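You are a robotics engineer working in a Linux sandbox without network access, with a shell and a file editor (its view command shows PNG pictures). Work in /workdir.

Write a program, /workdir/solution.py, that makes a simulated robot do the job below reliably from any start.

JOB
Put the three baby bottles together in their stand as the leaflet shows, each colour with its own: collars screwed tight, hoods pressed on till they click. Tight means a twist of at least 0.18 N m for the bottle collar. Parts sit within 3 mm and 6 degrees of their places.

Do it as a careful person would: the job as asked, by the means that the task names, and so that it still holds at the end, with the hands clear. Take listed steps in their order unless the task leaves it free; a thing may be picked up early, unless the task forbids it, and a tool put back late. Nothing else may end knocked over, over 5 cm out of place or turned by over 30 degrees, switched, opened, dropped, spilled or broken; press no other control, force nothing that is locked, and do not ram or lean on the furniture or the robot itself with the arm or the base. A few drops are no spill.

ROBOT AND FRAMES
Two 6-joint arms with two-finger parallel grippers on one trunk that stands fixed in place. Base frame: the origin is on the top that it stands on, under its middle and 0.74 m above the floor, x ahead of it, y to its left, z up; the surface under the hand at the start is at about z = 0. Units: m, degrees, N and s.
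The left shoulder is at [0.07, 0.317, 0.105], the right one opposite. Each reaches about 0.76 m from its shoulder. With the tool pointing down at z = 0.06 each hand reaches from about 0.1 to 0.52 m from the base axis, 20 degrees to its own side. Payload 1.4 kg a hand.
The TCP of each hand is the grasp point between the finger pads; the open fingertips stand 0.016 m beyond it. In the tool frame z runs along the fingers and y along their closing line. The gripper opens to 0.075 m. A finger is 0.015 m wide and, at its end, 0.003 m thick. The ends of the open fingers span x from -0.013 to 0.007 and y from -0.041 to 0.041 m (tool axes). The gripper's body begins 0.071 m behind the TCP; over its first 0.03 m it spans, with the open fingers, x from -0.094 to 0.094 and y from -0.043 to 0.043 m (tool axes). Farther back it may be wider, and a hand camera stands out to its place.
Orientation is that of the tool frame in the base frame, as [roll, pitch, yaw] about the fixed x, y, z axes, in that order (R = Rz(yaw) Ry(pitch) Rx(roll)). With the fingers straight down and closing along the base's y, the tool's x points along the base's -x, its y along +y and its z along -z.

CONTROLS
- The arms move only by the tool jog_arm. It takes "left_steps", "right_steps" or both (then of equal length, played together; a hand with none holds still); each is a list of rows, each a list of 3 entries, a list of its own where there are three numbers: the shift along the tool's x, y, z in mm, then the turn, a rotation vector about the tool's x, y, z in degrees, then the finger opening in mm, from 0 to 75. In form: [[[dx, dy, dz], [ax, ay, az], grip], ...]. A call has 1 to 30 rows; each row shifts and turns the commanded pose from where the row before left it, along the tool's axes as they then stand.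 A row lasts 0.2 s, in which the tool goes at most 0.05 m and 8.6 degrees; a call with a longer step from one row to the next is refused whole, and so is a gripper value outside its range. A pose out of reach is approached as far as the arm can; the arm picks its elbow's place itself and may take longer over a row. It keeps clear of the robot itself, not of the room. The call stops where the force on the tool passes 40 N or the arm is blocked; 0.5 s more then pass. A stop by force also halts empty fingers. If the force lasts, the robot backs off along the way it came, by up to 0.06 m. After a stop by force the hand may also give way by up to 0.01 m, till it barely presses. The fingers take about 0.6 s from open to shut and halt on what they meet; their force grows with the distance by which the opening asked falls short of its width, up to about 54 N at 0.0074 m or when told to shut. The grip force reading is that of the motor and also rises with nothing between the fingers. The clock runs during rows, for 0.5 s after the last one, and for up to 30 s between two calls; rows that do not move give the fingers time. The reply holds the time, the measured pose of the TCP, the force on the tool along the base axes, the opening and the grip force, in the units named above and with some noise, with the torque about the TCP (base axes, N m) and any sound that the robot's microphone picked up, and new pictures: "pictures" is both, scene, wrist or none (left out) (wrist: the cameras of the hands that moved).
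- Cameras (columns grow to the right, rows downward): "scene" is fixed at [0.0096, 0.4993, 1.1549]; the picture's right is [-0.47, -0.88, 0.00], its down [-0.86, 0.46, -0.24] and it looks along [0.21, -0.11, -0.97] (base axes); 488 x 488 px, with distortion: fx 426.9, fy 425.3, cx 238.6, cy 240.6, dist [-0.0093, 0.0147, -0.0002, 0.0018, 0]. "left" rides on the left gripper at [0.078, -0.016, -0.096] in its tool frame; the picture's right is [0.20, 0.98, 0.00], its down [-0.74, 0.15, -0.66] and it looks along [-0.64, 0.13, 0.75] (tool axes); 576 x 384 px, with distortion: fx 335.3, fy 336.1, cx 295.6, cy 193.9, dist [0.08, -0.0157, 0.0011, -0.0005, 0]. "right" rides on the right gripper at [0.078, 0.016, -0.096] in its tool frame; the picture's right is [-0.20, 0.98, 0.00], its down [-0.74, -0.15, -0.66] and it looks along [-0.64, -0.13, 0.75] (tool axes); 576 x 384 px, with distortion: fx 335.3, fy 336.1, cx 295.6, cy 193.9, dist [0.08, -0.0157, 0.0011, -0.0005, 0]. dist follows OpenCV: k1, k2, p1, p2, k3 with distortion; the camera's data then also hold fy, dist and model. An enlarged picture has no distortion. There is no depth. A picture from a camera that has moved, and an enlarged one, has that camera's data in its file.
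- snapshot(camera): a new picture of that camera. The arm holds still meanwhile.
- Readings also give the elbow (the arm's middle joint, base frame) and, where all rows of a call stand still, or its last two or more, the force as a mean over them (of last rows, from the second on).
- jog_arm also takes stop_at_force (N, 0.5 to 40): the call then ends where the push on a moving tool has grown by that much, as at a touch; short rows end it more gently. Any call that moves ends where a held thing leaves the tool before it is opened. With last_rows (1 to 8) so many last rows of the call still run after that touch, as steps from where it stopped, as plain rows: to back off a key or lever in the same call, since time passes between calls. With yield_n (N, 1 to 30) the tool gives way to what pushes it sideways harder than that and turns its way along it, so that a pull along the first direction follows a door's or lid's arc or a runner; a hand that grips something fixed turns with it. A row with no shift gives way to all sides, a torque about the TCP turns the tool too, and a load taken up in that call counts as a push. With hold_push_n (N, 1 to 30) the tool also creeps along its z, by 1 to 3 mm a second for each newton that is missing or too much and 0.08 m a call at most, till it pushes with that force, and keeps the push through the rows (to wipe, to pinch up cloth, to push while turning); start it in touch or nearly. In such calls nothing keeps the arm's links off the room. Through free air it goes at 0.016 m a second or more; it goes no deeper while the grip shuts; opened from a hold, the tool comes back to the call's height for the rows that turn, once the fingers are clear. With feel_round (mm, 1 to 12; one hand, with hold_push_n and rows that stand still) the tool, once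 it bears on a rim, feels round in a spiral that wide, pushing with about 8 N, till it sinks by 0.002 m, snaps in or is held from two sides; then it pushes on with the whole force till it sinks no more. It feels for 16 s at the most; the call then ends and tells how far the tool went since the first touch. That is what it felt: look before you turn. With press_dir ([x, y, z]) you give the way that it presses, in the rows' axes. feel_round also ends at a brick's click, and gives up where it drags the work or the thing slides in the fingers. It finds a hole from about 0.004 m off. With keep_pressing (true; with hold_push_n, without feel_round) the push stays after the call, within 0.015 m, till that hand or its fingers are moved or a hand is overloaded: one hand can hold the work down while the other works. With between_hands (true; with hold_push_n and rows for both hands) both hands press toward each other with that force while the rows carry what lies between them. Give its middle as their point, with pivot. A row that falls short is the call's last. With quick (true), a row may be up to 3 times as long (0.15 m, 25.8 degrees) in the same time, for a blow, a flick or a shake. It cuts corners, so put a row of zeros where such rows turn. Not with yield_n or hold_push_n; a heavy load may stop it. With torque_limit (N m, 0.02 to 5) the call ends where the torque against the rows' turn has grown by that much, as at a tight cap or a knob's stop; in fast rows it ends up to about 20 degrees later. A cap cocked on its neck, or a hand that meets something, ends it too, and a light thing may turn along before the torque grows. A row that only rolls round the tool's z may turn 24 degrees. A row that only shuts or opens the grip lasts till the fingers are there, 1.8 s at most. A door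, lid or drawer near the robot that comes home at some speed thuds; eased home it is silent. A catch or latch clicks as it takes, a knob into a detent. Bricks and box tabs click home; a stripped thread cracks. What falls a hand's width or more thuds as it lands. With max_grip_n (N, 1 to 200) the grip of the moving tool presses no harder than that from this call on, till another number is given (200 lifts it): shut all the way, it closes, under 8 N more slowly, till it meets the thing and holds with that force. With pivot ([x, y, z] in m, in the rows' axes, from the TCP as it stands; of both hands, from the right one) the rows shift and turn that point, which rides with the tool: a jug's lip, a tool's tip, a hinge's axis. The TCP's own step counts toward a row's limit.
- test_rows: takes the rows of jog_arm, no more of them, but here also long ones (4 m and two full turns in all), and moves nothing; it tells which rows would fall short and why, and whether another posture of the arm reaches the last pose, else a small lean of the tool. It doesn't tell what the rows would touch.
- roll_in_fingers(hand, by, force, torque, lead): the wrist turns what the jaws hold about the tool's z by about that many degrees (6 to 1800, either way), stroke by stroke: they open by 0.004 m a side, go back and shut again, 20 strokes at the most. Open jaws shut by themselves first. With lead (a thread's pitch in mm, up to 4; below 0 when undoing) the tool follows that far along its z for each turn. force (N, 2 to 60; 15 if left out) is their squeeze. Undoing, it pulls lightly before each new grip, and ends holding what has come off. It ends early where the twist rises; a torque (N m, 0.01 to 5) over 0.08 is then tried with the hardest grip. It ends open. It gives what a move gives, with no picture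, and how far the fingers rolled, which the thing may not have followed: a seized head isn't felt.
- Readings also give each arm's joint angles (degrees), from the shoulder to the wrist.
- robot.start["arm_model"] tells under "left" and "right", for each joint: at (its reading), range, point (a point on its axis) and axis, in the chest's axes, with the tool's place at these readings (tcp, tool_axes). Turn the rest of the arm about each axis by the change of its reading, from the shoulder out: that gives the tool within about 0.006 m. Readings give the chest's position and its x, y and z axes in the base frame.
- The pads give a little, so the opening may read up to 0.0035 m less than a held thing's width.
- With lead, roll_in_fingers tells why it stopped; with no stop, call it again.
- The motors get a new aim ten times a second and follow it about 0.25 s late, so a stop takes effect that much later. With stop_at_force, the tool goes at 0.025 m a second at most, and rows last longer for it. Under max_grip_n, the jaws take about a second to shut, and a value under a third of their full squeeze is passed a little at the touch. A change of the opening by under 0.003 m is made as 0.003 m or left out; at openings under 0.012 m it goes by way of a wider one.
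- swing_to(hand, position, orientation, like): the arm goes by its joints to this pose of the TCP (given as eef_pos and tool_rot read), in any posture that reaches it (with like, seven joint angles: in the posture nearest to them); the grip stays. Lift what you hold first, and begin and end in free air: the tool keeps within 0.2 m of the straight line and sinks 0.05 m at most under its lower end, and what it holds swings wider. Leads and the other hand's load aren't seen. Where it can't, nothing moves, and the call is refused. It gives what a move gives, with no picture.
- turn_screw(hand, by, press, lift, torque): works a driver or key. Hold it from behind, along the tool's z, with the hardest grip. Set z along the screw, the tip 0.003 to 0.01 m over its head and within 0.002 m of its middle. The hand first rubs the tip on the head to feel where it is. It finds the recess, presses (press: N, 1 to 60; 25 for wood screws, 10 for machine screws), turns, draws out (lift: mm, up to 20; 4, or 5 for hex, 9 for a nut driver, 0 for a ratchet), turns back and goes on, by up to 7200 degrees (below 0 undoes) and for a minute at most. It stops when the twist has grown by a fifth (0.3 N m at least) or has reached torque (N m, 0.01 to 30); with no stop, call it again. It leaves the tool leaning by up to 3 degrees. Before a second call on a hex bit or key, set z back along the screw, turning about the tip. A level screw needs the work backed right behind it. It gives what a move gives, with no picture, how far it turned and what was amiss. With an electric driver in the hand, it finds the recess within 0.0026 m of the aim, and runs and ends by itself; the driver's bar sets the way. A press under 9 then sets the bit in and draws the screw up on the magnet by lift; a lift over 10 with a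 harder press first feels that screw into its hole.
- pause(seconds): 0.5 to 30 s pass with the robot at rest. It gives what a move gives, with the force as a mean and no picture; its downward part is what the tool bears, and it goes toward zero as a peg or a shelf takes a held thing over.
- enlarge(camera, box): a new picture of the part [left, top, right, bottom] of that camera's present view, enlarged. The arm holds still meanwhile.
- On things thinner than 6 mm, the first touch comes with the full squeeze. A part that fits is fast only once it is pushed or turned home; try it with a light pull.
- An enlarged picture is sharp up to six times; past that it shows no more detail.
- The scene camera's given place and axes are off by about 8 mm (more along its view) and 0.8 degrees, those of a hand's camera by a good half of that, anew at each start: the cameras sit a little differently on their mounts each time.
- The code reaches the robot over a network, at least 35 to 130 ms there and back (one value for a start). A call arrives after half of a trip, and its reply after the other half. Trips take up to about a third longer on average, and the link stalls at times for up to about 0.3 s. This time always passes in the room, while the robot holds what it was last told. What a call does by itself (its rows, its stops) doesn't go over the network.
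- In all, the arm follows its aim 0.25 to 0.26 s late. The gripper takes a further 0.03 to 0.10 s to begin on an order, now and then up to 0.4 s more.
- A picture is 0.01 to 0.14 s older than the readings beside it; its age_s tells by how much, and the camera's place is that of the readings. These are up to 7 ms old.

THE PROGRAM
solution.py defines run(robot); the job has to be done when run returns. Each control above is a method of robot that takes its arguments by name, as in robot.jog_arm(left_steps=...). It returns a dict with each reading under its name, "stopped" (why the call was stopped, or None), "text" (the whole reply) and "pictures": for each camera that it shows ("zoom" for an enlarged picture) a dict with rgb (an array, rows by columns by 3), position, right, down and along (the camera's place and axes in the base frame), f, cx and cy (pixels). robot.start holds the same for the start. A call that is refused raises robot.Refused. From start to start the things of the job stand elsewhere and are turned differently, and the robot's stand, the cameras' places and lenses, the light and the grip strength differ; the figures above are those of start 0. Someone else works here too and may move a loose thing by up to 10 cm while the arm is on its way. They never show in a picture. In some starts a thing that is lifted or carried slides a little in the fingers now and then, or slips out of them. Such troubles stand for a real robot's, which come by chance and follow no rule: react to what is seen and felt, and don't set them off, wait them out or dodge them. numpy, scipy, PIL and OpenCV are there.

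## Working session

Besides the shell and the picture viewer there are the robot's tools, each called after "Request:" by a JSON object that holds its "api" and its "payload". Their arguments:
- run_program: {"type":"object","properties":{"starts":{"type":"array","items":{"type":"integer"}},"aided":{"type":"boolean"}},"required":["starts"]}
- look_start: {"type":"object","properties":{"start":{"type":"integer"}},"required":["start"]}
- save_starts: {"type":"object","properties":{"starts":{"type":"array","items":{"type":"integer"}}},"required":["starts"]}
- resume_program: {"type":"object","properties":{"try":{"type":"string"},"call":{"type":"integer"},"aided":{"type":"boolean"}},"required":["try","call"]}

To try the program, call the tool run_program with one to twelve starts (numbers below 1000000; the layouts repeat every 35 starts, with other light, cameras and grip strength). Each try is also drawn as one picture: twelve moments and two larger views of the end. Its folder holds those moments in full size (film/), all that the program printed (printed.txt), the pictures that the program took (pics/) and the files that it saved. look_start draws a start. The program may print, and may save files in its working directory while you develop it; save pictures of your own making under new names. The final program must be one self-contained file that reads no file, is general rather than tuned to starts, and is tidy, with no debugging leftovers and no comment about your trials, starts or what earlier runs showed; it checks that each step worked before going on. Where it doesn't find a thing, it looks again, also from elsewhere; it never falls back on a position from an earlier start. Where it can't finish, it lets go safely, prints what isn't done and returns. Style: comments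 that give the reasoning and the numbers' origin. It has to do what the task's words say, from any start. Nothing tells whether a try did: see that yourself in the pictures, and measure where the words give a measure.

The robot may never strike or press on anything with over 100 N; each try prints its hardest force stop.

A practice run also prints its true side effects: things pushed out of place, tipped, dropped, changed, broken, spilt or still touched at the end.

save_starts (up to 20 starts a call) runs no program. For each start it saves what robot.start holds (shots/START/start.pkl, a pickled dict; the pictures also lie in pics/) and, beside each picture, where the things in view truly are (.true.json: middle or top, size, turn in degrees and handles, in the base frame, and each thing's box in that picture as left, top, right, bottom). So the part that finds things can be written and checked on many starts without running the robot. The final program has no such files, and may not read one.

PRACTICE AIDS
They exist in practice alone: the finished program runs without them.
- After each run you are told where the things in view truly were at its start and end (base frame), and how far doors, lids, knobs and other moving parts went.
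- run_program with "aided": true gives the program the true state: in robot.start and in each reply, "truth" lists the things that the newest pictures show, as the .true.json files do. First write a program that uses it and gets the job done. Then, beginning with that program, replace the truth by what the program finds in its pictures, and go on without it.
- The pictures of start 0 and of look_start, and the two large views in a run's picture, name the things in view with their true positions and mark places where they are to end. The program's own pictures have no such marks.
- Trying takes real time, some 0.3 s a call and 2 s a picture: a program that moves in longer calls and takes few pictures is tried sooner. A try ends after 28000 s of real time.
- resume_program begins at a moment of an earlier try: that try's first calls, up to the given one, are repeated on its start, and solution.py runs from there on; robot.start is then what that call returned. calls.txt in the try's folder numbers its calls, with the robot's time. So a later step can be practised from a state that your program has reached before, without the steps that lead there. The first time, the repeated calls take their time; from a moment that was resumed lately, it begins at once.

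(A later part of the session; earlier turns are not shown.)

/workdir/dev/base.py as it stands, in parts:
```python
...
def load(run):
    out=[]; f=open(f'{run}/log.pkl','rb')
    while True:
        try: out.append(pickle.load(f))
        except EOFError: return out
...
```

View /workdir/v/b.png

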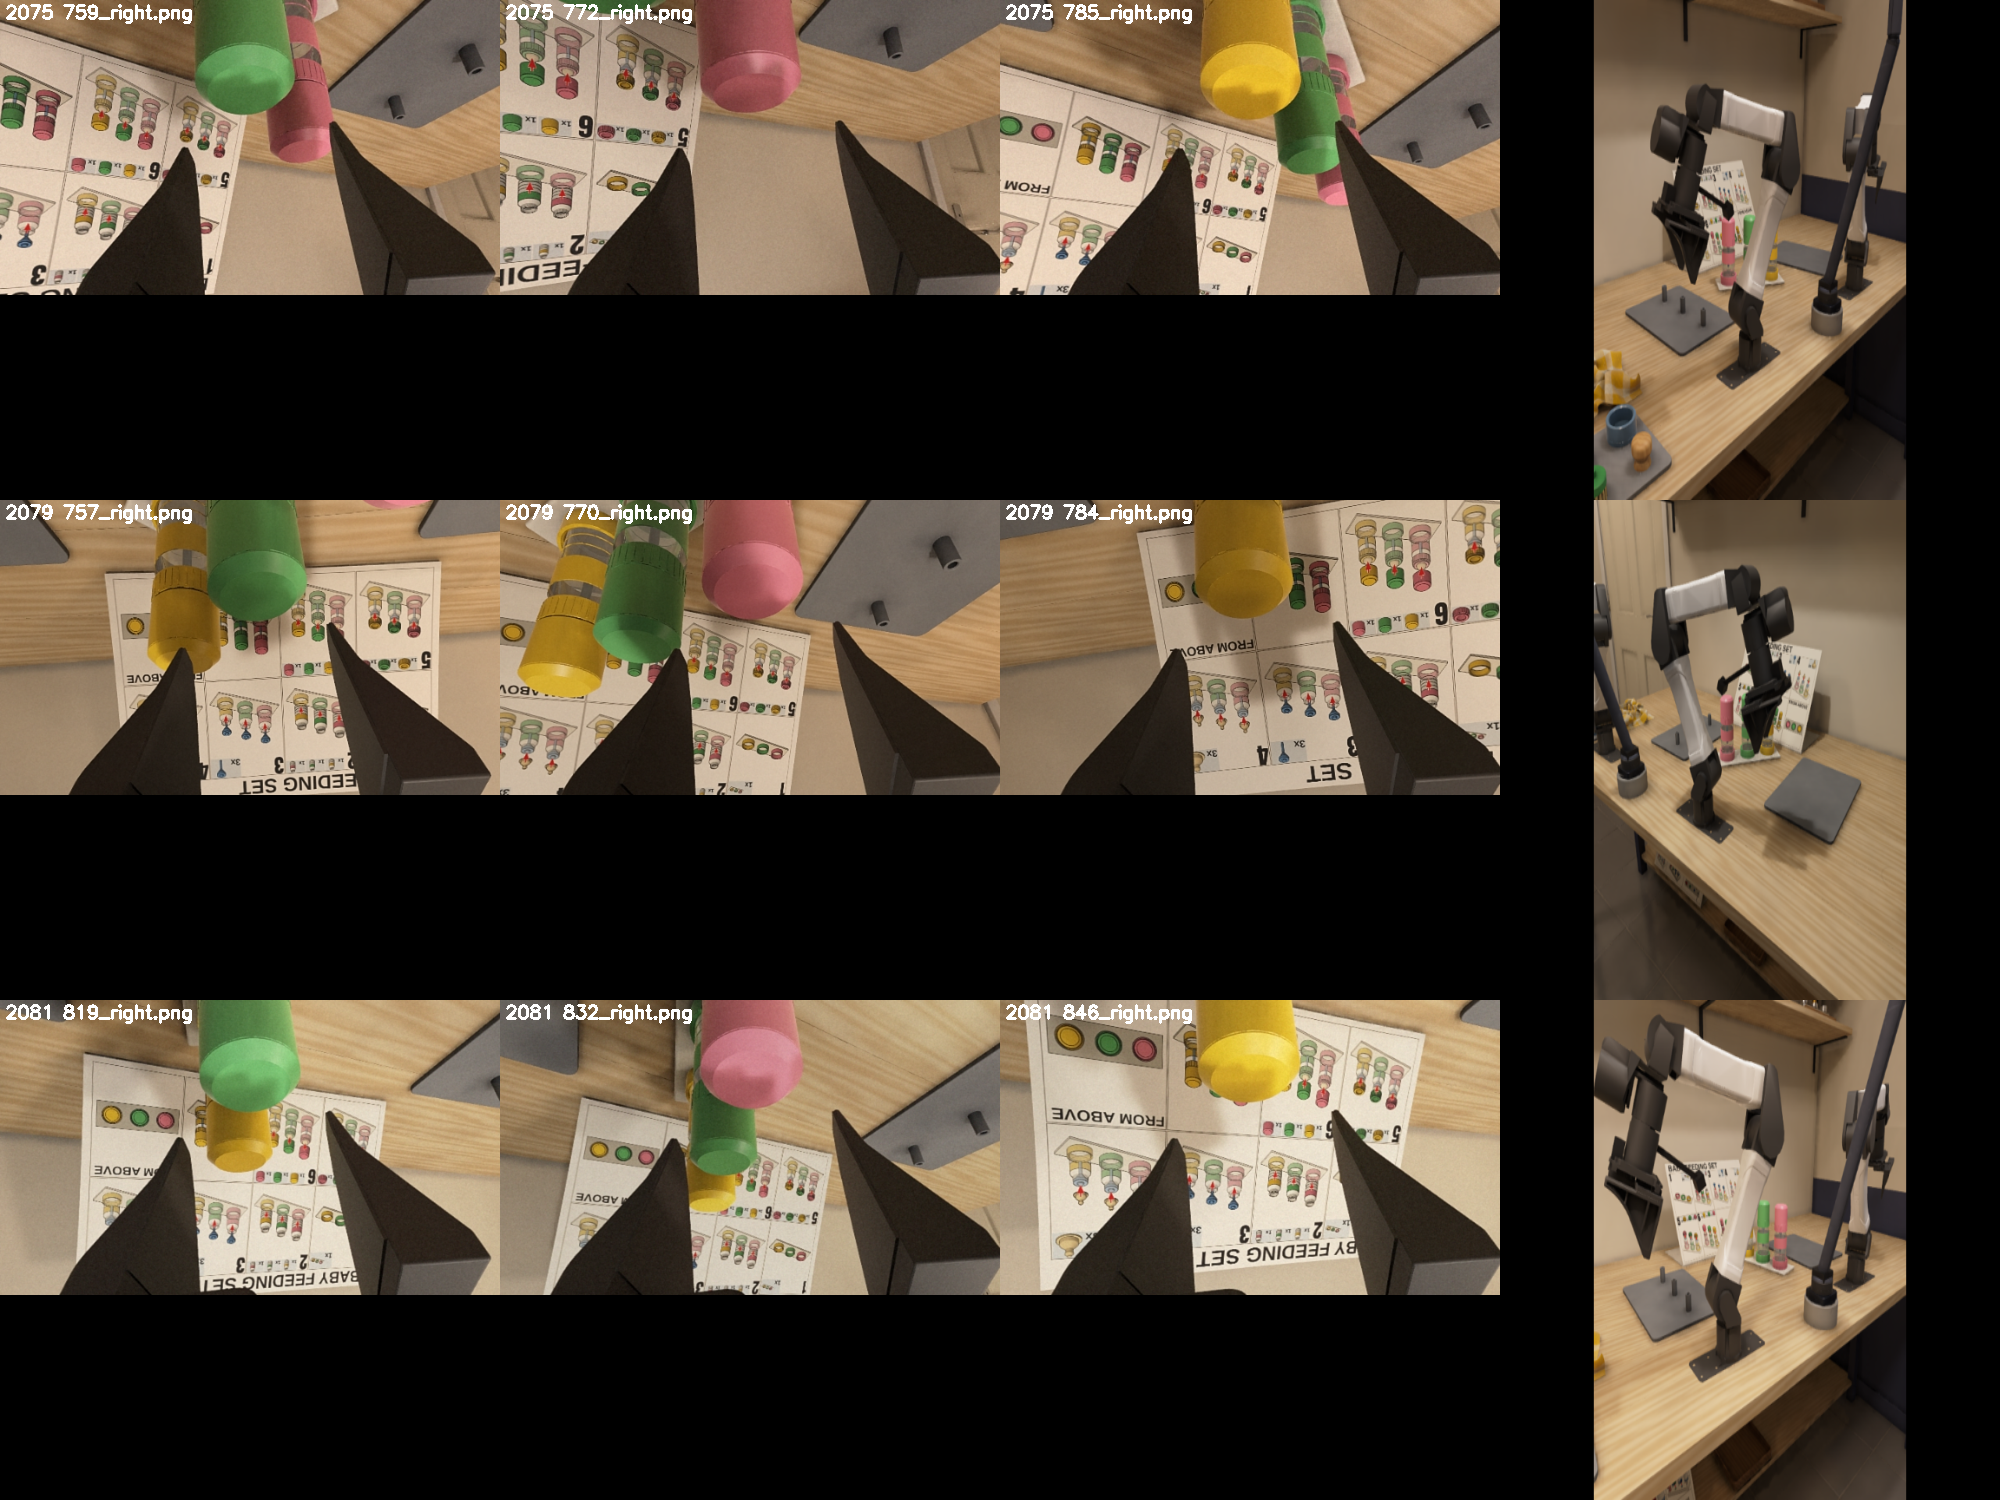

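View /workdir/v/ends.png

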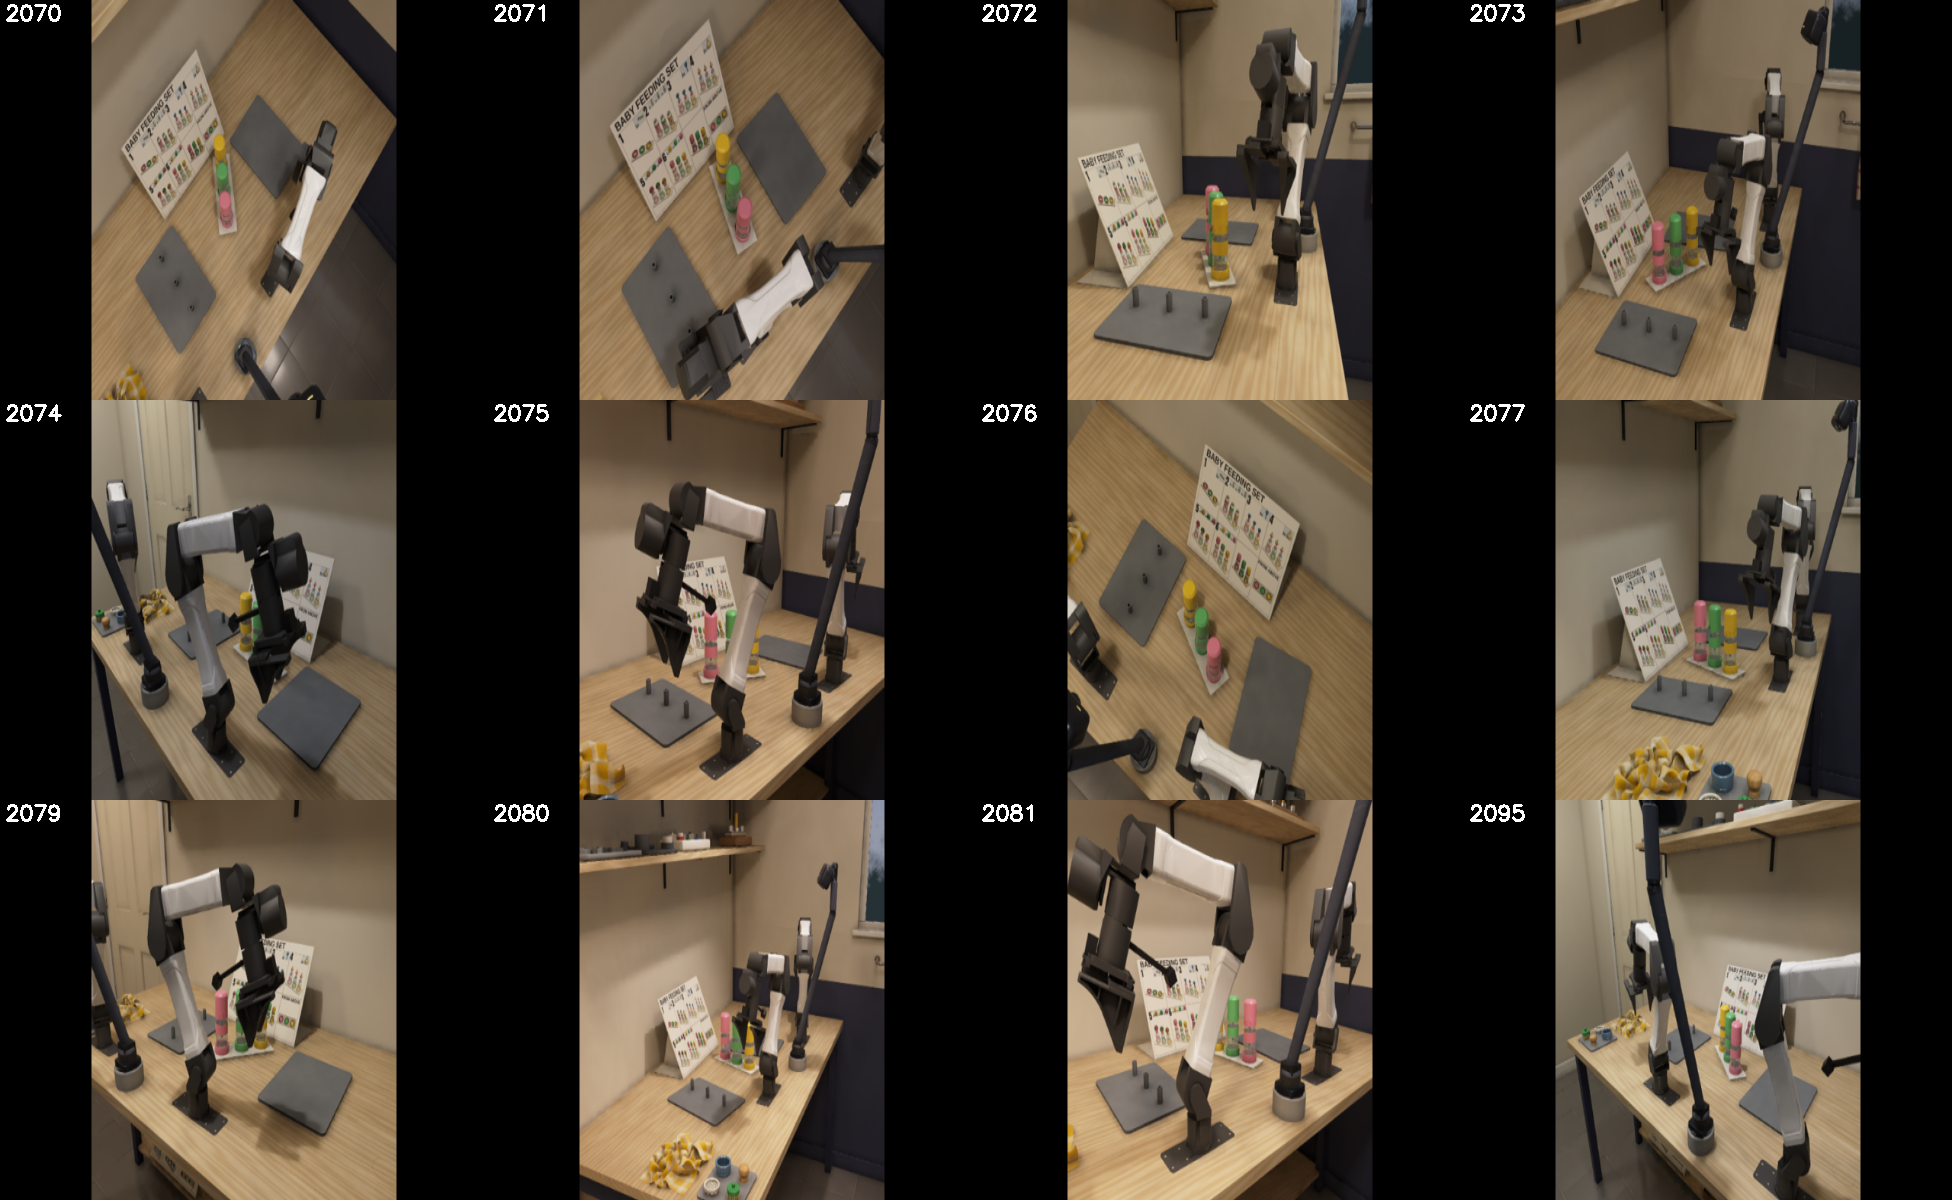

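Request:
{"api": "run_program", "payload": {"starts": [2082,2083,2084,2085,2086,2087,2100,2101,2102,2103,2139,2148]}}

```text
start 2082: the program ran to its end; ended at 1553 s after 876 calls; force stops 0; side effects: none; picture: runs/070_start2082/film.png
truly, at the start (base frame, m): bottle stand middle [0.347, 0.172, 0.016], turned -180.0 degrees; baby bottle middle [0.441, 0.477, 0.063], turned -100.0 degrees; bottle vent middle [0.311, 0.438, 0.02], turned -98.0 degrees; bottle teat middle [0.158, 0.409, 0.019], turned 33.0 degrees; baby bottle middle [0.622, 0.484, 0.026], turned -82.0 degrees; bottle vent middle [0.447, 0.301, 0.02], turned -41.0 degrees; bottle teat middle [0.324, 0.335, 0.027], turned 77.0 degrees; baby bottle middle [0.292, 0.585, 0.026], turned 6.0 degrees; bottle vent middle [0.454, 0.374, 0.02], turned 20.0 degrees; bottle teat middle [0.527, 0.295, 0.027], turned -19.0 degrees; bottle collar middle [0.529, -0.218, 0.022], turned 62.0 degrees; teat hood middle [0.388, -0.333, 0.032], turned -35.0 degrees; bottle collar middle [0.297, -0.204, 0.022], turned 25.0 degrees; teat hood middle [0.477, -0.332, 0.032], turned -19.0 degrees; bottle collar middle [0.368, -0.11, 0.019], turned 167.0 degrees; teat hood middle [0.222, -0.345, 0.029], turned 142.0 degrees
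truly, at the end (base frame, m): bottle stand middle [0.349, 0.173, 0.016], turned -180.0 degrees; baby bottle middle [0.436, 0.173, 0.064], turned -167.0 degrees; baby bottle middle [0.349, 0.174, 0.064], turned -127.0 degrees; baby bottle middle [0.261, 0.173, 0.064], turned -115.0 degrees; bottle collar middle [0.436, 0.173, 0.12], turned 0.0 degrees; teat hood middle [0.436, 0.173, 0.15], turned -7.0 degrees; bottle collar middle [0.349, 0.174, 0.12], turned -64.0 degrees; teat hood middle [0.349, 0.174, 0.15], turned 56.0 degrees; bottle collar middle [0.261, 0.173, 0.12], turned -35.0 degrees; teat hood middle [0.261, 0.173, 0.15], turned -74.0 degrees; drip dish middle [0.095, 0.765, 0.023], turned -90.0 degrees; wooden knob middle [0.008, 0.765, 0.028], turned -90.0 degrees; drying board middle [0.377, 0.384, 0.022], turned -90.0 degrees; drying board middle [0.055, 0.81, 0.004], turned -90.0 degrees; drying board middle [0.383, -0.245, 0.004], turned -91.0 degrees; yellow towel middle [0.284, 0.796, 0.015], its own corners [[0.179, 0.669, 0.001], [0.37, 0.678, 0.002], [0.381, 0.919, 0.001], [0.188, 0.913, 0.001]], 33% lying open
pink bottle placed
green bottle placed
yellow bottle placed
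blue vent placed
blue vent placed
blue vent placed
beige teat placed
beige teat placed
beige teat placed
green collar placed
yellow collar placed
pink collar placed
green collar tight
pink collar tight
yellow collar tight
green hood placed
pink hood placed
yellow hood placed
green hood clicked
pink hood clicked
yellow hood clicked
green bottle done
pink bottle done
yellow bottle done

start 2083: the program ran to its end; ended at 1308 s after 769 calls; force stops 0; side effects: none; picture: runs/070_start2083/film.png
truly, at the start (base frame, m): bottle stand middle [0.332, 0.06, 0.016], turned 25.0 degrees; baby bottle middle [0.382, 0.411, 0.063], turned -49.0 degrees; bottle vent middle [0.225, 0.262, 0.012], turned -117.0 degrees; bottle teat middle [0.205, 0.403, 0.024], turned 92.0 degrees; baby bottle middle [0.373, 0.592, 0.026], turned 1.0 degrees; bottle vent middle [0.432, 0.275, 0.016], turned -1.0 degrees; bottle teat middle [0.333, 0.325, 0.027], turned 1.0 degrees; baby bottle middle [0.287, 0.468, 0.063], turned -80.0 degrees; bottle vent middle [0.504, 0.436, 0.02], turned -170.0 degrees; bottle teat middle [0.491, 0.255, 0.023], turned 149.0 degrees; bottle collar middle [0.476, -0.246, 0.022], turned -62.0 degrees; teat hood middle [0.392, -0.384, 0.029], turned 12.0 degrees; bottle collar middle [0.229, -0.214, 0.022], turned 160.0 degrees; teat hood middle [0.478, -0.329, 0.032], turned 98.0 degrees; bottle collar middle [0.37, -0.166, 0.022], turned -94.0 degrees; teat hood middle [0.284, -0.338, 0.032], turned 46.0 degrees
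truly, at the end (base frame, m): bottle stand middle [0.333, 0.06, 0.016], turned 25.0 degrees; baby bottle middle [0.254, 0.022, 0.064], turned 177.0 degrees; baby bottle middle [0.333, 0.06, 0.064], turned -80.0 degrees; baby bottle middle [0.413, 0.098, 0.064], turned 170.0 degrees; bottle collar middle [0.254, 0.022, 0.12], turned -170.0 degrees; teat hood middle [0.254, 0.022, 0.15], turned 158.0 degrees; bottle collar middle [0.333, 0.06, 0.12], turned 11.0 degrees; teat hood middle [0.333, 0.06, 0.15], turned 149.0 degrees; bottle collar middle [0.413, 0.098, 0.12], turned -162.0 degrees; teat hood middle [0.413, 0.098, 0.15], turned 24.0 degrees; drying board middle [0.372, 0.388, 0.022], turned -91.0 degrees; drip dish middle [0.095, 0.765, 0.023], turned -90.0 degrees; wooden knob middle [0.008, 0.765, 0.028], turned -90.0 degrees; drying board middle [0.362, -0.253, 0.004], turned -88.0 degrees; drying board middle [0.055, 0.81, 0.004], turned -90.0 degrees; yellow towel middle [0.284, 0.796, 0.015], its own corners [[0.179, 0.669, 0.001], [0.37, 0.678, 0.002], [0.381, 0.919, 0.001], [0.188, 0.913, 0.001]], 33% lying open
pink bottle placed
yellow bottle placed
green bottle placed
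blue vent placed
blue vent placed
blue vent placed
beige teat placed
trouble: the beige teat is no longer where it was
beige teat placed
beige teat placed
green collar placed
pink collar placed
yellow collar placed
green collar tight
pink collar tight
yellow collar tight
green hood placed
pink hood placed
yellow hood placed
green hood clicked
pink hood clicked
yellow hood clicked
green bottle done
pink bottle done
yellow bottle done

start 2084: the program ran to its end; ended at 1319 s after 769 calls; force stops 0; side effects: none; picture: runs/070_start2084/film.png
truly, at the start (base frame, m): bottle stand middle [0.385, 0.194, 0.016], turned -165.0 degrees; baby bottle middle [0.623, 0.512, 0.026], turned -85.0 degrees; bottle vent middle [0.261, 0.625, 0.017], turned -30.0 degrees; bottle teat middle [0.198, 0.384, 0.023], turned 119.0 degrees; baby bottle middle [0.477, 0.599, 0.063], turned 157.0 degrees; bottle vent middle [0.336, 0.483, 0.02], turned 168.0 degrees; bottle teat middle [0.427, 0.404, 0.027], turned -70.0 degrees; baby bottle middle [0.12, 0.523, 0.026], turned -100.0 degrees; bottle vent middle [0.335, 0.438, 0.02], turned -89.0 degrees; bottle teat middle [0.509, 0.391, 0.027], turned 171.0 degrees; bottle collar middle [0.443, -0.111, 0.022], turned 137.0 degrees; teat hood middle [0.327, -0.211, 0.032], turned -62.0 degrees; bottle collar middle [0.228, -0.271, 0.02], turned -111.0 degrees; teat hood middle [0.516, -0.216, 0.032], turned -177.0 degrees; bottle collar middle [0.439, -0.27, 0.02], turned 39.0 degrees; teat hood middle [0.228, -0.178, 0.032], turned -25.0 degrees
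truly, at the end (base frame, m): bottle stand middle [0.385, 0.194, 0.016], turned -165.0 degrees; baby bottle middle [0.471, 0.216, 0.064], turned 104.0 degrees; baby bottle middle [0.386, 0.194, 0.064], turned -57.0 degrees; bottle vent middle [0.386, 0.194, 0.09], turned -143.0 degrees; baby bottle middle [0.301, 0.172, 0.064], turned -9.0 degrees; bottle collar middle [0.471, 0.216, 0.12], turned 52.0 degrees; teat hood middle [0.471, 0.216, 0.15], turned -20.0 degrees; bottle collar middle [0.386, 0.194, 0.12], turned 4.0 degrees; teat hood middle [0.386, 0.194, 0.15], turned -145.0 degrees; bottle collar middle [0.301, 0.172, 0.12], turned 8.0 degrees; teat hood middle [0.301, 0.172, 0.15], turned 23.0 degrees; drying board middle [0.375, 0.485, 0.022], turned -90.0 degrees; drip dish middle [0.095, 0.865, 0.023], turned -90.0 degrees; wooden knob middle [0.008, 0.865, 0.028], turned -90.0 degrees
green bottle placed
yellow bottle placed
pink bottle placed
blue vent placed
blue vent placed
blue vent placed
beige teat placed
beige teat placed
beige teat placed
green collar placed
pink collar placed
yellow collar placed
green collar tight
pink collar tight
yellow collar tight
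green hood placed
pink hood placed
yellow hood placed
green hood clicked
pink hood clicked
yellow hood clicked
green bottle done
pink bottle done
yellow bottle done

start 2085: the program ran to its end; ended at 1324 s after 765 calls; force stops 0; side effects: none; picture: runs/070_start2085/film.png
truly, at the start (base frame, m): bottle stand middle [0.367, 0.23, 0.016], turned 109.0 degrees; baby bottle middle [0.254, 0.621, 0.063], turned -112.0 degrees; bottle vent middle [0.173, 0.495, 0.02], turned -118.0 degrees; bottle teat middle [0.069, 0.473, 0.019], turned 159.0 degrees; baby bottle middle [0.349, 0.637, 0.063], turned 124.0 degrees; bottle vent middle [0.399, 0.425, 0.016], turned 156.0 degrees; bottle teat middle [0.301, 0.406, 0.024], turned 3.0 degrees; baby bottle middle [0.024, 0.625, 0.026], turned -94.0 degrees; bottle vent middle [0.394, 0.54, 0.02], turned -115.0 degrees; bottle teat middle [0.233, 0.43, 0.027], turned 157.0 degrees; bottle collar middle [0.382, -0.095, 0.022], turned 122.0 degrees; teat hood middle [0.355, -0.184, 0.032], turned -76.0 degrees; bottle collar middle [0.082, -0.094, 0.018], turned -43.0 degrees; teat hood middle [0.284, 0.031, 0.032], turned 168.0 degrees; bottle collar middle [0.268, -0.057, 0.022], turned 135.0 degrees; teat hood middle [0.172, -0.075, 0.032], turned -125.0 degrees
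truly, at the end (base frame, m): bottle stand middle [0.367, 0.23, 0.016], turned 109.0 degrees; baby bottle middle [0.397, 0.147, 0.064], turned 140.0 degrees; bottle vent middle [0.396, 0.147, 0.09], turned 102.0 degrees; baby bottle middle [0.368, 0.23, 0.064], turned 32.0 degrees; bottle vent middle [0.339, 0.313, 0.09], turned 6.0 degrees; baby bottle middle [0.339, 0.313, 0.064], turned 89.0 degrees; bottle collar middle [0.397, 0.147, 0.12], turned 43.0 degrees; teat hood middle [0.397, 0.147, 0.15], turned -66.0 degrees; bottle collar middle [0.368, 0.23, 0.12], turned 89.0 degrees; teat hood middle [0.368, 0.23, 0.15], turned -154.0 degrees; bottle collar middle [0.339, 0.313, 0.12], turned 103.0 degrees; teat hood middle [0.339, 0.313, 0.15], turned -98.0 degrees; drying board middle [0.277, 0.537, 0.022], turned -90.0 degrees
green bottle placed
pink bottle placed
yellow bottle placed
blue vent placed
blue vent placed
blue vent placed
beige teat placed
beige teat placed
beige teat placed
green collar placed
pink collar placed
yellow collar placed
green collar tight
pink collar tight
yellow collar tight
green hood placed
pink hood placed
trouble: the grip on the yellow hood failed at 0 mm
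yellow hood placed
green hood clicked
pink hood clicked
yellow hood clicked
green bottle done
pink bottle done
yellow bottle done

start 2086: the program ran to its end; ended at 1265 s after 740 calls; force stops 0; side effects: none; picture: runs/070_start2086/film.png
truly, at the start (base frame, m): bottle stand middle [0.328, 0.212, 0.016], turned 166.0 degrees; baby bottle middle [0.364, 0.651, 0.063], turned 75.0 degrees; bottle vent middle [0.131, 0.619, 0.012], turned 69.0 degrees; bottle teat middle [0.12, 0.458, 0.019], turned 168.0 degrees; baby bottle middle [0.448, 0.697, 0.063], turned -167.0 degrees; bottle vent middle [0.312, 0.476, 0.017], turned -180.0 degrees; bottle teat middle [0.388, 0.451, 0.019], turned -127.0 degrees; baby bottle middle [0.177, 0.669, 0.063], turned 76.0 degrees; bottle vent middle [0.345, 0.711, 0.016], turned -126.0 degrees; bottle teat middle [0.284, 0.58, 0.027], turned -142.0 degrees; bottle collar middle [0.473, 0.032, 0.02], turned 85.0 degrees; teat hood middle [0.28, -0.176, 0.03], turned -144.0 degrees; bottle collar middle [0.162, 0.031, 0.022], turned -167.0 degrees; teat hood middle [0.427, -0.122, 0.032], turned 127.0 degrees; bottle collar middle [0.316, 0.042, 0.022], turned 143.0 degrees; leaflet middle [0.614, 0.249, 0.133], turned -90.0 degrees
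truly, at the end (base frame, m): bottle stand middle [0.329, 0.212, 0.016], turned 166.0 degrees; baby bottle middle [0.414, 0.19, 0.064], turned 13.0 degrees; baby bottle middle [0.329, 0.212, 0.064], turned 120.0 degrees; baby bottle middle [0.244, 0.233, 0.064], turned 2.0 degrees; bottle vent middle [0.244, 0.233, 0.09], turned 55.0 degrees; bottle collar middle [0.414, 0.19, 0.12], turned -39.0 degrees; teat hood middle [0.414, 0.19, 0.15], turned -66.0 degrees; bottle collar middle [0.329, 0.212, 0.12], turned 121.0 degrees; teat hood middle [0.329, 0.212, 0.15], turned 152.0 degrees; bottle collar middle [0.244, 0.233, 0.12], turned 80.0 degrees; teat hood middle [0.244, 0.233, 0.15], turned 166.0 degrees; drying board middle [0.335, 0.59, 0.022], turned -88.0 degrees
green bottle placed
pink bottle placed
yellow bottle placed
blue vent placed
blue vent placed
blue vent placed
beige teat placed
trouble: the left arm was stopped in row 7 (left hand): the held thing left the tool; the commanded pose is now the measured one
beige teat placed
beige teat placed
green collar placed
pink collar placed
yellow collar placed
green collar tight
pink collar tight
yellow collar tight
green hood placed
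pink hood placed
yellow hood placed
green hood clicked
pink hood clicked
yellow hood clicked
green bottle done
pink bottle done
yellow bottle done

start 2087: the program ran to its end; ended at 1452 s after 845 calls; force stops 0; side effects: none; picture: runs/070_start2087/film.png
truly, at the start (base frame, m): bottle stand middle [0.321, 0.164, 0.016], turned -140.0 degrees; baby bottle middle [0.325, 0.55, 0.063], turned -90.0 degrees; bottle vent middle [0.061, 0.587, 0.012], turned -23.0 degrees; bottle teat middle [0.254, 0.537, 0.027], turned 132.0 degrees; baby bottle middle [0.451, 0.392, 0.063], turned 135.0 degrees; bottle vent middle [0.37, 0.459, 0.02], turned -143.0 degrees; bottle teat middle [0.437, 0.574, 0.027], turned 78.0 degrees; baby bottle middle [0.092, 0.455, 0.055], turned -28.0 degrees; bottle vent middle [0.299, 0.372, 0.016], turned 132.0 degrees; bottle teat middle [0.339, 0.622, 0.023], turned -141.0 degrees; bottle collar middle [0.393, -0.261, 0.022], turned 83.0 degrees; teat hood middle [0.492, -0.143, 0.03], turned 65.0 degrees; bottle collar middle [0.154, -0.111, 0.02], turned 135.0 degrees; teat hood middle [0.396, -0.165, 0.032], turned -150.0 degrees; bottle collar middle [0.307, -0.016, 0.019], turned 97.0 degrees; teat hood middle [0.211, -0.234, 0.032], turned 55.0 degrees
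truly, at the end (base frame, m): bottle stand middle [0.321, 0.164, 0.016], turned -140.0 degrees; baby bottle middle [0.389, 0.22, 0.064], turned -150.0 degrees; bottle vent middle [0.389, 0.22, 0.09], turned 137.0 degrees; baby bottle middle [0.321, 0.164, 0.064], turned 71.0 degrees; bottle vent middle [0.254, 0.107, 0.09], turned 62.0 degrees; baby bottle middle [0.254, 0.107, 0.064], turned -171.0 degrees; bottle vent middle [0.321, 0.164, 0.09], turned -5.0 degrees; bottle collar middle [0.389, 0.22, 0.12], turned 16.0 degrees; teat hood middle [0.389, 0.22, 0.15], turned 62.0 degrees; bottle collar middle [0.321, 0.164, 0.12], turned -47.0 degrees; teat hood middle [0.321, 0.164, 0.15], turned -128.0 degrees; bottle collar middle [0.254, 0.107, 0.12], turned -29.0 degrees; teat hood middle [0.254, 0.107, 0.15], turned 20.0 degrees; drying board middle [0.325, 0.485, 0.022], turned -90.0 degrees; drying board middle [0.322, -0.15, 0.004], turned -87.0 degrees
green bottle placed
pink bottle placed
yellow bottle placed
blue vent placed
blue vent placed
blue vent placed
beige teat placed
beige teat placed
beige teat placed
trouble: the grip on the green collar failed at 0 mm
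pink collar placed
yellow collar placed
green collar placed
green collar tight
pink collar tight
yellow collar tight
green hood placed
pink hood placed
trouble: the left arm was stopped in row 8 (left hand): the held thing left the tool; the commanded pose is now the measured one
yellow hood placed
green hood clicked
pink hood clicked
yellow hood clicked
green bottle done
pink bottle done
yellow bottle done

start 2100: the program ran to its end; ended at 1305 s after 774 calls; force stops 0; side effects: none; picture: runs/070_start2100/film.png
truly, at the start (base frame, m): bottle stand middle [0.337, 0.267, 0.016], turned 121.0 degrees; baby bottle middle [0.331, 0.673, 0.063], turned 135.0 degrees; bottle vent middle [0.236, 0.507, 0.02], turned -145.0 degrees; bottle teat middle [0.188, 0.723, 0.023], turned -23.0 degrees; baby bottle middle [0.569, 0.601, 0.026], turned 82.0 degrees; bottle vent middle [0.307, 0.524, 0.02], turned 27.0 degrees; bottle teat middle [0.427, 0.466, 0.027], turned 158.0 degrees; baby bottle middle [0.089, 0.481, 0.055], turned -1.0 degrees; bottle vent middle [0.45, 0.707, 0.016], turned 119.0 degrees; bottle teat middle [0.4, 0.543, 0.027], turned -141.0 degrees; teat hood middle [0.317, -0.183, 0.029], turned 140.0 degrees; bottle collar middle [0.163, -0.026, 0.02], turned 31.0 degrees; teat hood middle [0.405, -0.125, 0.032], turned -81.0 degrees; teat hood middle [0.245, -0.059, 0.032], turned -102.0 degrees; drying board middle [0.325, 0.585, 0.022], turned -90.0 degrees; drying board middle [0.329, -0.047, 0.004], turned -92.0 degrees
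truly, at the end (base frame, m): bottle stand middle [0.338, 0.267, 0.016], turned 121.0 degrees; baby bottle middle [0.384, 0.193, 0.064], turned 53.0 degrees; baby bottle middle [0.338, 0.267, 0.064], turned 157.0 degrees; bottle vent middle [0.383, 0.192, 0.09], turned 0.0 degrees; baby bottle middle [0.293, 0.342, 0.064], turned 165.0 degrees; bottle vent middle [0.293, 0.342, 0.09], turned -42.0 degrees; bottle collar middle [0.384, 0.193, 0.12], turned -115.0 degrees; teat hood middle [0.384, 0.193, 0.15], turned -172.0 degrees; bottle collar middle [0.338, 0.267, 0.12], turned 68.0 degrees; teat hood middle [0.338, 0.267, 0.15], turned -36.0 degrees; bottle collar middle [0.293, 0.342, 0.12], turned 128.0 degrees; teat hood middle [0.293, 0.342, 0.15], turned -31.0 degrees; drying board middle [0.33, 0.591, 0.022], turned -89.0 degrees
trouble: the left arm was stopped in row 7 (left hand): the held thing left the tool; the commanded pose is now the measured one
yellow bottle placed
green bottle placed
pink bottle placed
blue vent placed
blue vent placed
blue vent placed
beige teat placed
trouble: the beige teat has slipped
beige teat placed
beige teat placed
green collar placed
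pink collar placed
yellow collar placed
green collar tight
pink collar tight
yellow collar tight
green hood placed
pink hood placed
yellow hood placed
green hood clicked
pink hood clicked
yellow hood clicked
green bottle done
pink bottle done
yellow bottle done

start 2101: the program ran to its end; ended at 1490 s after 919 calls; force stops 0; side effects: none; picture: runs/070_start2101/film.png
truly, at the start (base frame, m): bottle stand middle [0.311, -0.221, 0.016], turned -153.0 degrees; baby bottle middle [0.315, 0.039, 0.063], turned -84.0 degrees; bottle vent middle [0.245, -0.053, 0.017], turned 168.0 degrees; bottle teat middle [0.202, 0.136, 0.023], turned 79.0 degrees; baby bottle middle [0.455, 0.182, 0.063], turned 14.0 degrees; bottle vent middle [0.325, -0.038, 0.017], turned -119.0 degrees; bottle teat middle [0.392, 0.021, 0.027], turned 151.0 degrees; baby bottle middle [0.206, 0.277, 0.026], turned 4.0 degrees; bottle vent middle [0.465, 0.014, 0.02], turned -56.0 degrees; bottle collar middle [0.48, -0.435, 0.022], turned -71.0 degrees; teat hood middle [0.375, -0.646, 0.032], turned 25.0 degrees; bottle collar middle [0.276, -0.575, 0.022], turned 8.0 degrees; teat hood middle [0.449, -0.54, 0.032], turned 101.0 degrees; bottle collar middle [0.4, -0.426, 0.021], turned -10.0 degrees; teat hood middle [0.185, -0.662, 0.028], turned 166.0 degrees; drying board middle [0.375, 0.085, 0.022], turned -90.0 degrees
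truly, at the end (base frame, m): bottle stand middle [0.31, -0.22, 0.016], turned -153.0 degrees; baby bottle middle [0.389, -0.18, 0.064], turned -122.0 degrees; bottle vent middle [0.389, -0.18, 0.09], turned 6.0 degrees; bottle teat middle [0.388, -0.18, 0.146], turned -69.0 degrees; baby bottle middle [0.311, -0.22, 0.064], turned -73.0 degrees; bottle teat middle [0.311, -0.22, 0.146], turned 90.0 degrees; baby bottle middle [0.232, -0.26, 0.064], turned -96.0 degrees; bottle vent middle [0.311, -0.22, 0.09], turned 97.0 degrees; bottle teat middle [0.232, -0.26, 0.146], turned 121.0 degrees; bottle collar middle [0.389, -0.18, 0.12], turned -145.0 degrees; teat hood middle [0.389, -0.18, 0.15], turned 92.0 degrees; bottle collar middle [0.311, -0.22, 0.12], turned -46.0 degrees; teat hood middle [0.311, -0.22, 0.15], turned 155.0 degrees; bottle collar middle [0.232, -0.26, 0.12], turned 12.0 degrees; teat hood middle [0.232, -0.26, 0.15], turned -93.0 degrees; drip dish middle [0.095, 0.465, 0.023], turned -90.0 degrees
green bottle placed
pink bottle placed
trouble: the yellow bottle does not lie in the fingers as it did
trouble: the yellow bottle does not lie in the fingers as it did
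trouble: the yellow bottle does not go in
trouble: the yellow bottle does not go in
yellow bottle placed
blue vent placed
blue vent placed
blue vent placed
beige teat placed
beige teat placed
beige teat placed
green collar placed
pink collar placed
yellow collar placed
green collar tight
pink collar tight
yellow collar tight
green hood placed
trouble: the grip on the pink hood failed at 0 mm
yellow hood placed
pink hood placed
green hood clicked
pink hood clicked
yellow hood clicked
green bottle done
pink bottle done
yellow bottle done

start 2102: the program ran to its end; ended at 1370 s after 805 calls; force stops 0; side effects: none; picture: runs/070_start2102/film.png
truly, at the start (base frame, m): bottle stand middle [0.374, 0.225, 0.016], turned -72.0 degrees; baby bottle middle [0.31, 0.734, 0.026], turned 2.0 degrees; bottle vent middle [0.114, 0.434, 0.012], turned 172.0 degrees; bottle teat middle [0.187, 0.473, 0.027], turned -59.0 degrees; baby bottle middle [0.565, 0.492, 0.026], turned 93.0 degrees; bottle vent middle [0.397, 0.605, 0.02], turned -7.0 degrees; bottle teat middle [0.369, 0.449, 0.027], turned 28.0 degrees; baby bottle middle [0.076, 0.549, 0.026], turned -82.0 degrees; bottle vent middle [0.291, 0.452, 0.02], turned 163.0 degrees; bottle teat middle [0.461, 0.417, 0.027], turned -118.0 degrees; bottle collar middle [0.462, -0.045, 0.022], turned -46.0 degrees; teat hood middle [0.322, -0.051, 0.032], turned -173.0 degrees; bottle collar middle [0.19, -0.038, 0.022], turned -113.0 degrees; bottle collar middle [0.312, -0.23, 0.019], turned -67.0 degrees; teat hood middle [0.179, -0.166, 0.032], turned 163.0 degrees; drying board middle [0.325, -0.095, 0.004], turned -90.0 degrees
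truly, at the end (base frame, m): bottle stand middle [0.374, 0.225, 0.016], turned -73.0 degrees; baby bottle middle [0.348, 0.309, 0.064], turned 161.0 degrees; baby bottle middle [0.375, 0.225, 0.064], turned 141.0 degrees; bottle collar middle [0.348, 0.309, 0.12], turned 137.0 degrees; teat hood middle [0.348, 0.309, 0.15], turned -118.0 degrees; teat hood middle [0.375, 0.225, 0.15], turned 159.0 degrees; bottle collar middle [0.401, 0.141, 0.12], turned -141.0 degrees; teat hood middle [0.401, 0.141, 0.15], turned -172.0 degrees; drying board middle [0.325, 0.535, 0.022], turned -90.0 degrees
yellow bottle placed
pink bottle placed
green bottle placed
blue vent placed
blue vent placed
blue vent placed
beige teat placed
trouble: the grip on the beige teat failed at 10 mm
beige teat placed
beige teat placed
green collar placed
pink collar placed
yellow collar placed
green collar tight
pink collar tight
yellow collar tight
green hood placed
pink hood placed
yellow hood placed
green hood clicked
pink hood clicked
yellow hood clicked
green bottle done
pink bottle done
yellow bottle done

start 2103: the program ran to its end; ended at 1221 s after 756 calls; force stops 0; side effects: none; picture: runs/070_start2103/film.png
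truly, at the start (base frame, m): bottle stand middle [0.36, 0.314, 0.016], turned -13.0 degrees; baby bottle middle [0.412, 0.64, 0.063], turned 19.0 degrees; bottle vent middle [0.222, 0.485, 0.016], turned -101.0 degrees; bottle teat middle [0.205, 0.667, 0.023], turned 18.0 degrees; baby bottle middle [0.486, 0.648, 0.063], turned -92.0 degrees; bottle vent middle [0.559, 0.589, 0.017], turned -142.0 degrees; bottle teat middle [0.329, 0.718, 0.024], turned 109.0 degrees; baby bottle middle [0.074, 0.458, 0.055], turned 178.0 degrees; bottle vent middle [0.445, 0.783, 0.012], turned -147.0 degrees; bottle teat middle [0.452, 0.504, 0.027], turned -115.0 degrees; bottle collar middle [0.524, 0.059, 0.022], turned 92.0 degrees; teat hood middle [0.344, -0.173, 0.029], turned 89.0 degrees; bottle collar middle [0.224, 0.062, 0.021], turned 26.0 degrees; teat hood middle [0.41, -0.169, 0.03], turned 1.0 degrees; bottle collar middle [0.419, 0.04, 0.022], turned -160.0 degrees; teat hood middle [0.239, -0.18, 0.028], turned 41.0 degrees
truly, at the end (base frame, m): bottle stand middle [0.36, 0.314, 0.016], turned -13.0 degrees; baby bottle middle [0.275, 0.333, 0.064], turned -105.0 degrees; bottle vent middle [0.36, 0.313, 0.09], turned 58.0 degrees; baby bottle middle [0.36, 0.313, 0.064], turned -133.0 degrees; bottle vent middle [0.446, 0.294, 0.09], turned 84.0 degrees; baby bottle middle [0.446, 0.294, 0.064], turned 113.0 degrees; bottle vent middle [0.274, 0.333, 0.09], turned 90.0 degrees; bottle collar middle [0.275, 0.333, 0.12], turned -1.0 degrees; teat hood middle [0.275, 0.333, 0.15], turned -161.0 degrees; bottle collar middle [0.36, 0.313, 0.12], turned -41.0 degrees; teat hood middle [0.36, 0.313, 0.15], turned 113.0 degrees; bottle collar middle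 [0.446, 0.294, 0.12], turned 134.0 degrees; teat hood middle [0.446, 0.294, 0.15], turned 123.0 degrees; drying board middle [0.38, 0.587, 0.022], turned -92.0 degrees
green bottle placed
pink bottle placed
yellow bottle placed
blue vent placed
blue vent placed
blue vent placed
beige teat placed
beige teat placed
beige teat placed
green collar placed
pink collar placed
yellow collar placed
green collar tight
pink collar tight
yellow collar tight
pink hood placed
yellow hood placed
green hood placed
green hood clicked
pink hood clicked
yellow hood clicked
green bottle done
pink bottle done
yellow bottle done

start 2139: the program ran to its end; ended at 1359 s after 806 calls; force stops 0; side effects: none; picture: runs/070_start2139/film.png
truly, at the start (base frame, m): bottle stand middle [0.312, 0.228, 0.016], turned 19.0 degrees; baby bottle middle [0.622, 0.563, 0.026], turned 98.0 degrees; bottle vent middle [0.203, 0.614, 0.017], turned 90.0 degrees; bottle teat middle [0.111, 0.497, 0.019], turned -24.0 degrees; baby bottle middle [0.349, 0.788, 0.026], turned -173.0 degrees; bottle vent middle [0.305, 0.569, 0.02], turned 9.0 degrees; bottle teat middle [0.429, 0.683, 0.027], turned 124.0 degrees; baby bottle middle [0.254, 0.787, 0.026], turned -8.0 degrees; bottle vent middle [0.513, 0.469, 0.016], turned 38.0 degrees; bottle teat middle [0.413, 0.622, 0.027], turned -90.0 degrees; bottle collar middle [0.495, 0.075, 0.02], turned 41.0 degrees; teat hood middle [0.466, -0.18, 0.03], turned 60.0 degrees; bottle collar middle [0.209, 0.022, 0.02], turned -127.0 degrees; teat hood middle [0.347, -0.154, 0.032], turned 25.0 degrees; bottle collar middle [0.376, -0.048, 0.022], turned 113.0 degrees; teat hood middle [0.247, -0.162, 0.03], turned 89.0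 degrees
truly, at the end (base frame, m): bottle stand middle [0.312, 0.228, 0.016], turned 19.0 degrees; baby bottle middle [0.229, 0.2, 0.064], turned -169.0 degrees; baby bottle middle [0.312, 0.228, 0.064], turned -49.0 degrees; bottle vent middle [0.313, 0.227, 0.09], turned -3.0 degrees; baby bottle middle [0.396, 0.256, 0.064], turned 32.0 degrees; bottle collar middle [0.229, 0.2, 0.12], turned 179.0 degrees; teat hood middle [0.229, 0.2, 0.15], turned -173.0 degrees; bottle collar middle [0.312, 0.228, 0.12], turned 41.0 degrees; teat hood middle [0.312, 0.228, 0.15], turned 62.0 degrees; bottle collar middle [0.396, 0.256, 0.12], turned -45.0 degrees; teat hood middle [0.396, 0.256, 0.15], turned 159.0 degrees; drying board middle [0.375, 0.585, 0.022], turned -90.0 degrees
green bottle placed
pink bottle placed
yellow bottle placed
blue vent placed
blue vent placed
blue vent placed
beige teat placed
beige teat placed
beige teat placed
green collar placed
pink collar placed
yellow collar placed
green collar tight
pink collar tight
yellow collar tight
green hood placed
pink hood placed
yellow hood placed
green hood clicked
pink hood clicked
yellow hood clicked
green bottle done
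pink bottle done
yellow bottle done

start 2148: the program ran to its end; ended at 1519 s after 942 calls; force stops 0; side effects: none; picture: runs/070_start2148/film.png
truly, at the start (base frame, m): bottle stand middle [0.262, 0.272, 0.016], turned 158.0 degrees; baby bottle middle [0.279, 0.787, 0.026], turned 178.0 degrees; bottle vent middle [0.096, 0.506, 0.017], turned 108.0 degrees; bottle teat middle [0.008, 0.533, 0.019], turned -7.0 degrees; baby bottle middle [0.417, 0.588, 0.063], turned -80.0 degrees; bottle vent middle [0.29, 0.613, 0.02], turned 73.0 degrees; bottle teat middle [0.339, 0.524, 0.027], turned -27.0 degrees; baby bottle middle [0.156, 0.69, 0.063], turned -60.0 degrees; bottle vent middle [0.419, 0.712, 0.016], turned 115.0 degrees; bottle teat middle [0.261, 0.454, 0.022], turned 102.0 degrees; bottle collar middle [0.379, 0.067, 0.019], turned 9.0 degrees; teat hood middle [0.363, -0.143, 0.032], turned 111.0 degrees; teat hood middle [0.373, -0.011, 0.032], turned 168.0 degrees; bottle collar middle [0.283, 0.03, 0.022], turned 83.0 degrees; teat hood middle [0.102, -0.104, 0.032], turned 49.0 degrees; leaflet middle [0.557, 0.262, 0.133], turned -92.0 degrees
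truly, at the end (base frame, m): bottle stand middle [0.262, 0.272, 0.016], turned 158.0 degrees; baby bottle middle [0.344, 0.239, 0.064], turned 179.0 degrees; bottle vent middle [0.181, 0.306, 0.09], turned 161.0 degrees; baby bottle middle [0.263, 0.272, 0.064], turned -101.0 degrees; bottle vent middle [0.345, 0.238, 0.09], turned 154.0 degrees; baby bottle middle [0.181, 0.306, 0.064], turned 148.0 degrees; bottle vent middle [0.263, 0.272, 0.09], turned 127.0 degrees; bottle collar middle [0.344, 0.239, 0.12], turned -178.0 degrees; teat hood middle [0.344, 0.239, 0.15], turned 167.0 degrees; bottle collar middle [0.263, 0.272, 0.12], turned 38.0 degrees; teat hood middle [0.263, 0.272, 0.15], turned -157.0 degrees; bottle collar middle [0.181, 0.306, 0.12], turned 31.0 degrees; teat hood middle [0.181, 0.306, 0.15], turned -154.0 degrees; drying board middle [0.275, 0.593, 0.022], turned -92.0 degrees
green bottle placed
yellow bottle placed
pink bottle placed
blue vent placed
blue vent placed
blue vent placed
beige teat placed
beige teat placed
trouble: the beige teat is no longer where it was
beige teat placed
green collar placed
pink collar placed
yellow collar placed
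green collar tight
pink collar tight
yellow collar tight
green hood placed
pink hood placed
yellow hood placed
green hood clicked
pink hood clicked
yellow hood clicked
green bottle done
pink bottle done
yellow bottle done
```

```bash
cd /workdir; ls shots | tr '\n' ' '; python3 - <<'EOF'
import glob,json
for f in glob.glob('shots/*/**/*.true.json',recursive=True):
    n=int(f.split('/')[1])
    if n%35==15:
        T=json.load(open(f)); T=T if isinstance(T,list) else T.get('things',T)
        print(f,[(t['name'],t.get('centre')) for t in T if 'knob' in t['name'] or 'dish' in t['name']])
EOF
```

```text
0 1 10 11 12 13 14 15 16 17 18 19 2 20 21 22 23 24 25 26 27 28 29 3 30 31 32 33 34 4 5 6 7 8 9 shots/15/pics/000_scene.true.json []
shots/15/pics/000_right.true.json []
shots/15/pics/000_left.true.json []
```

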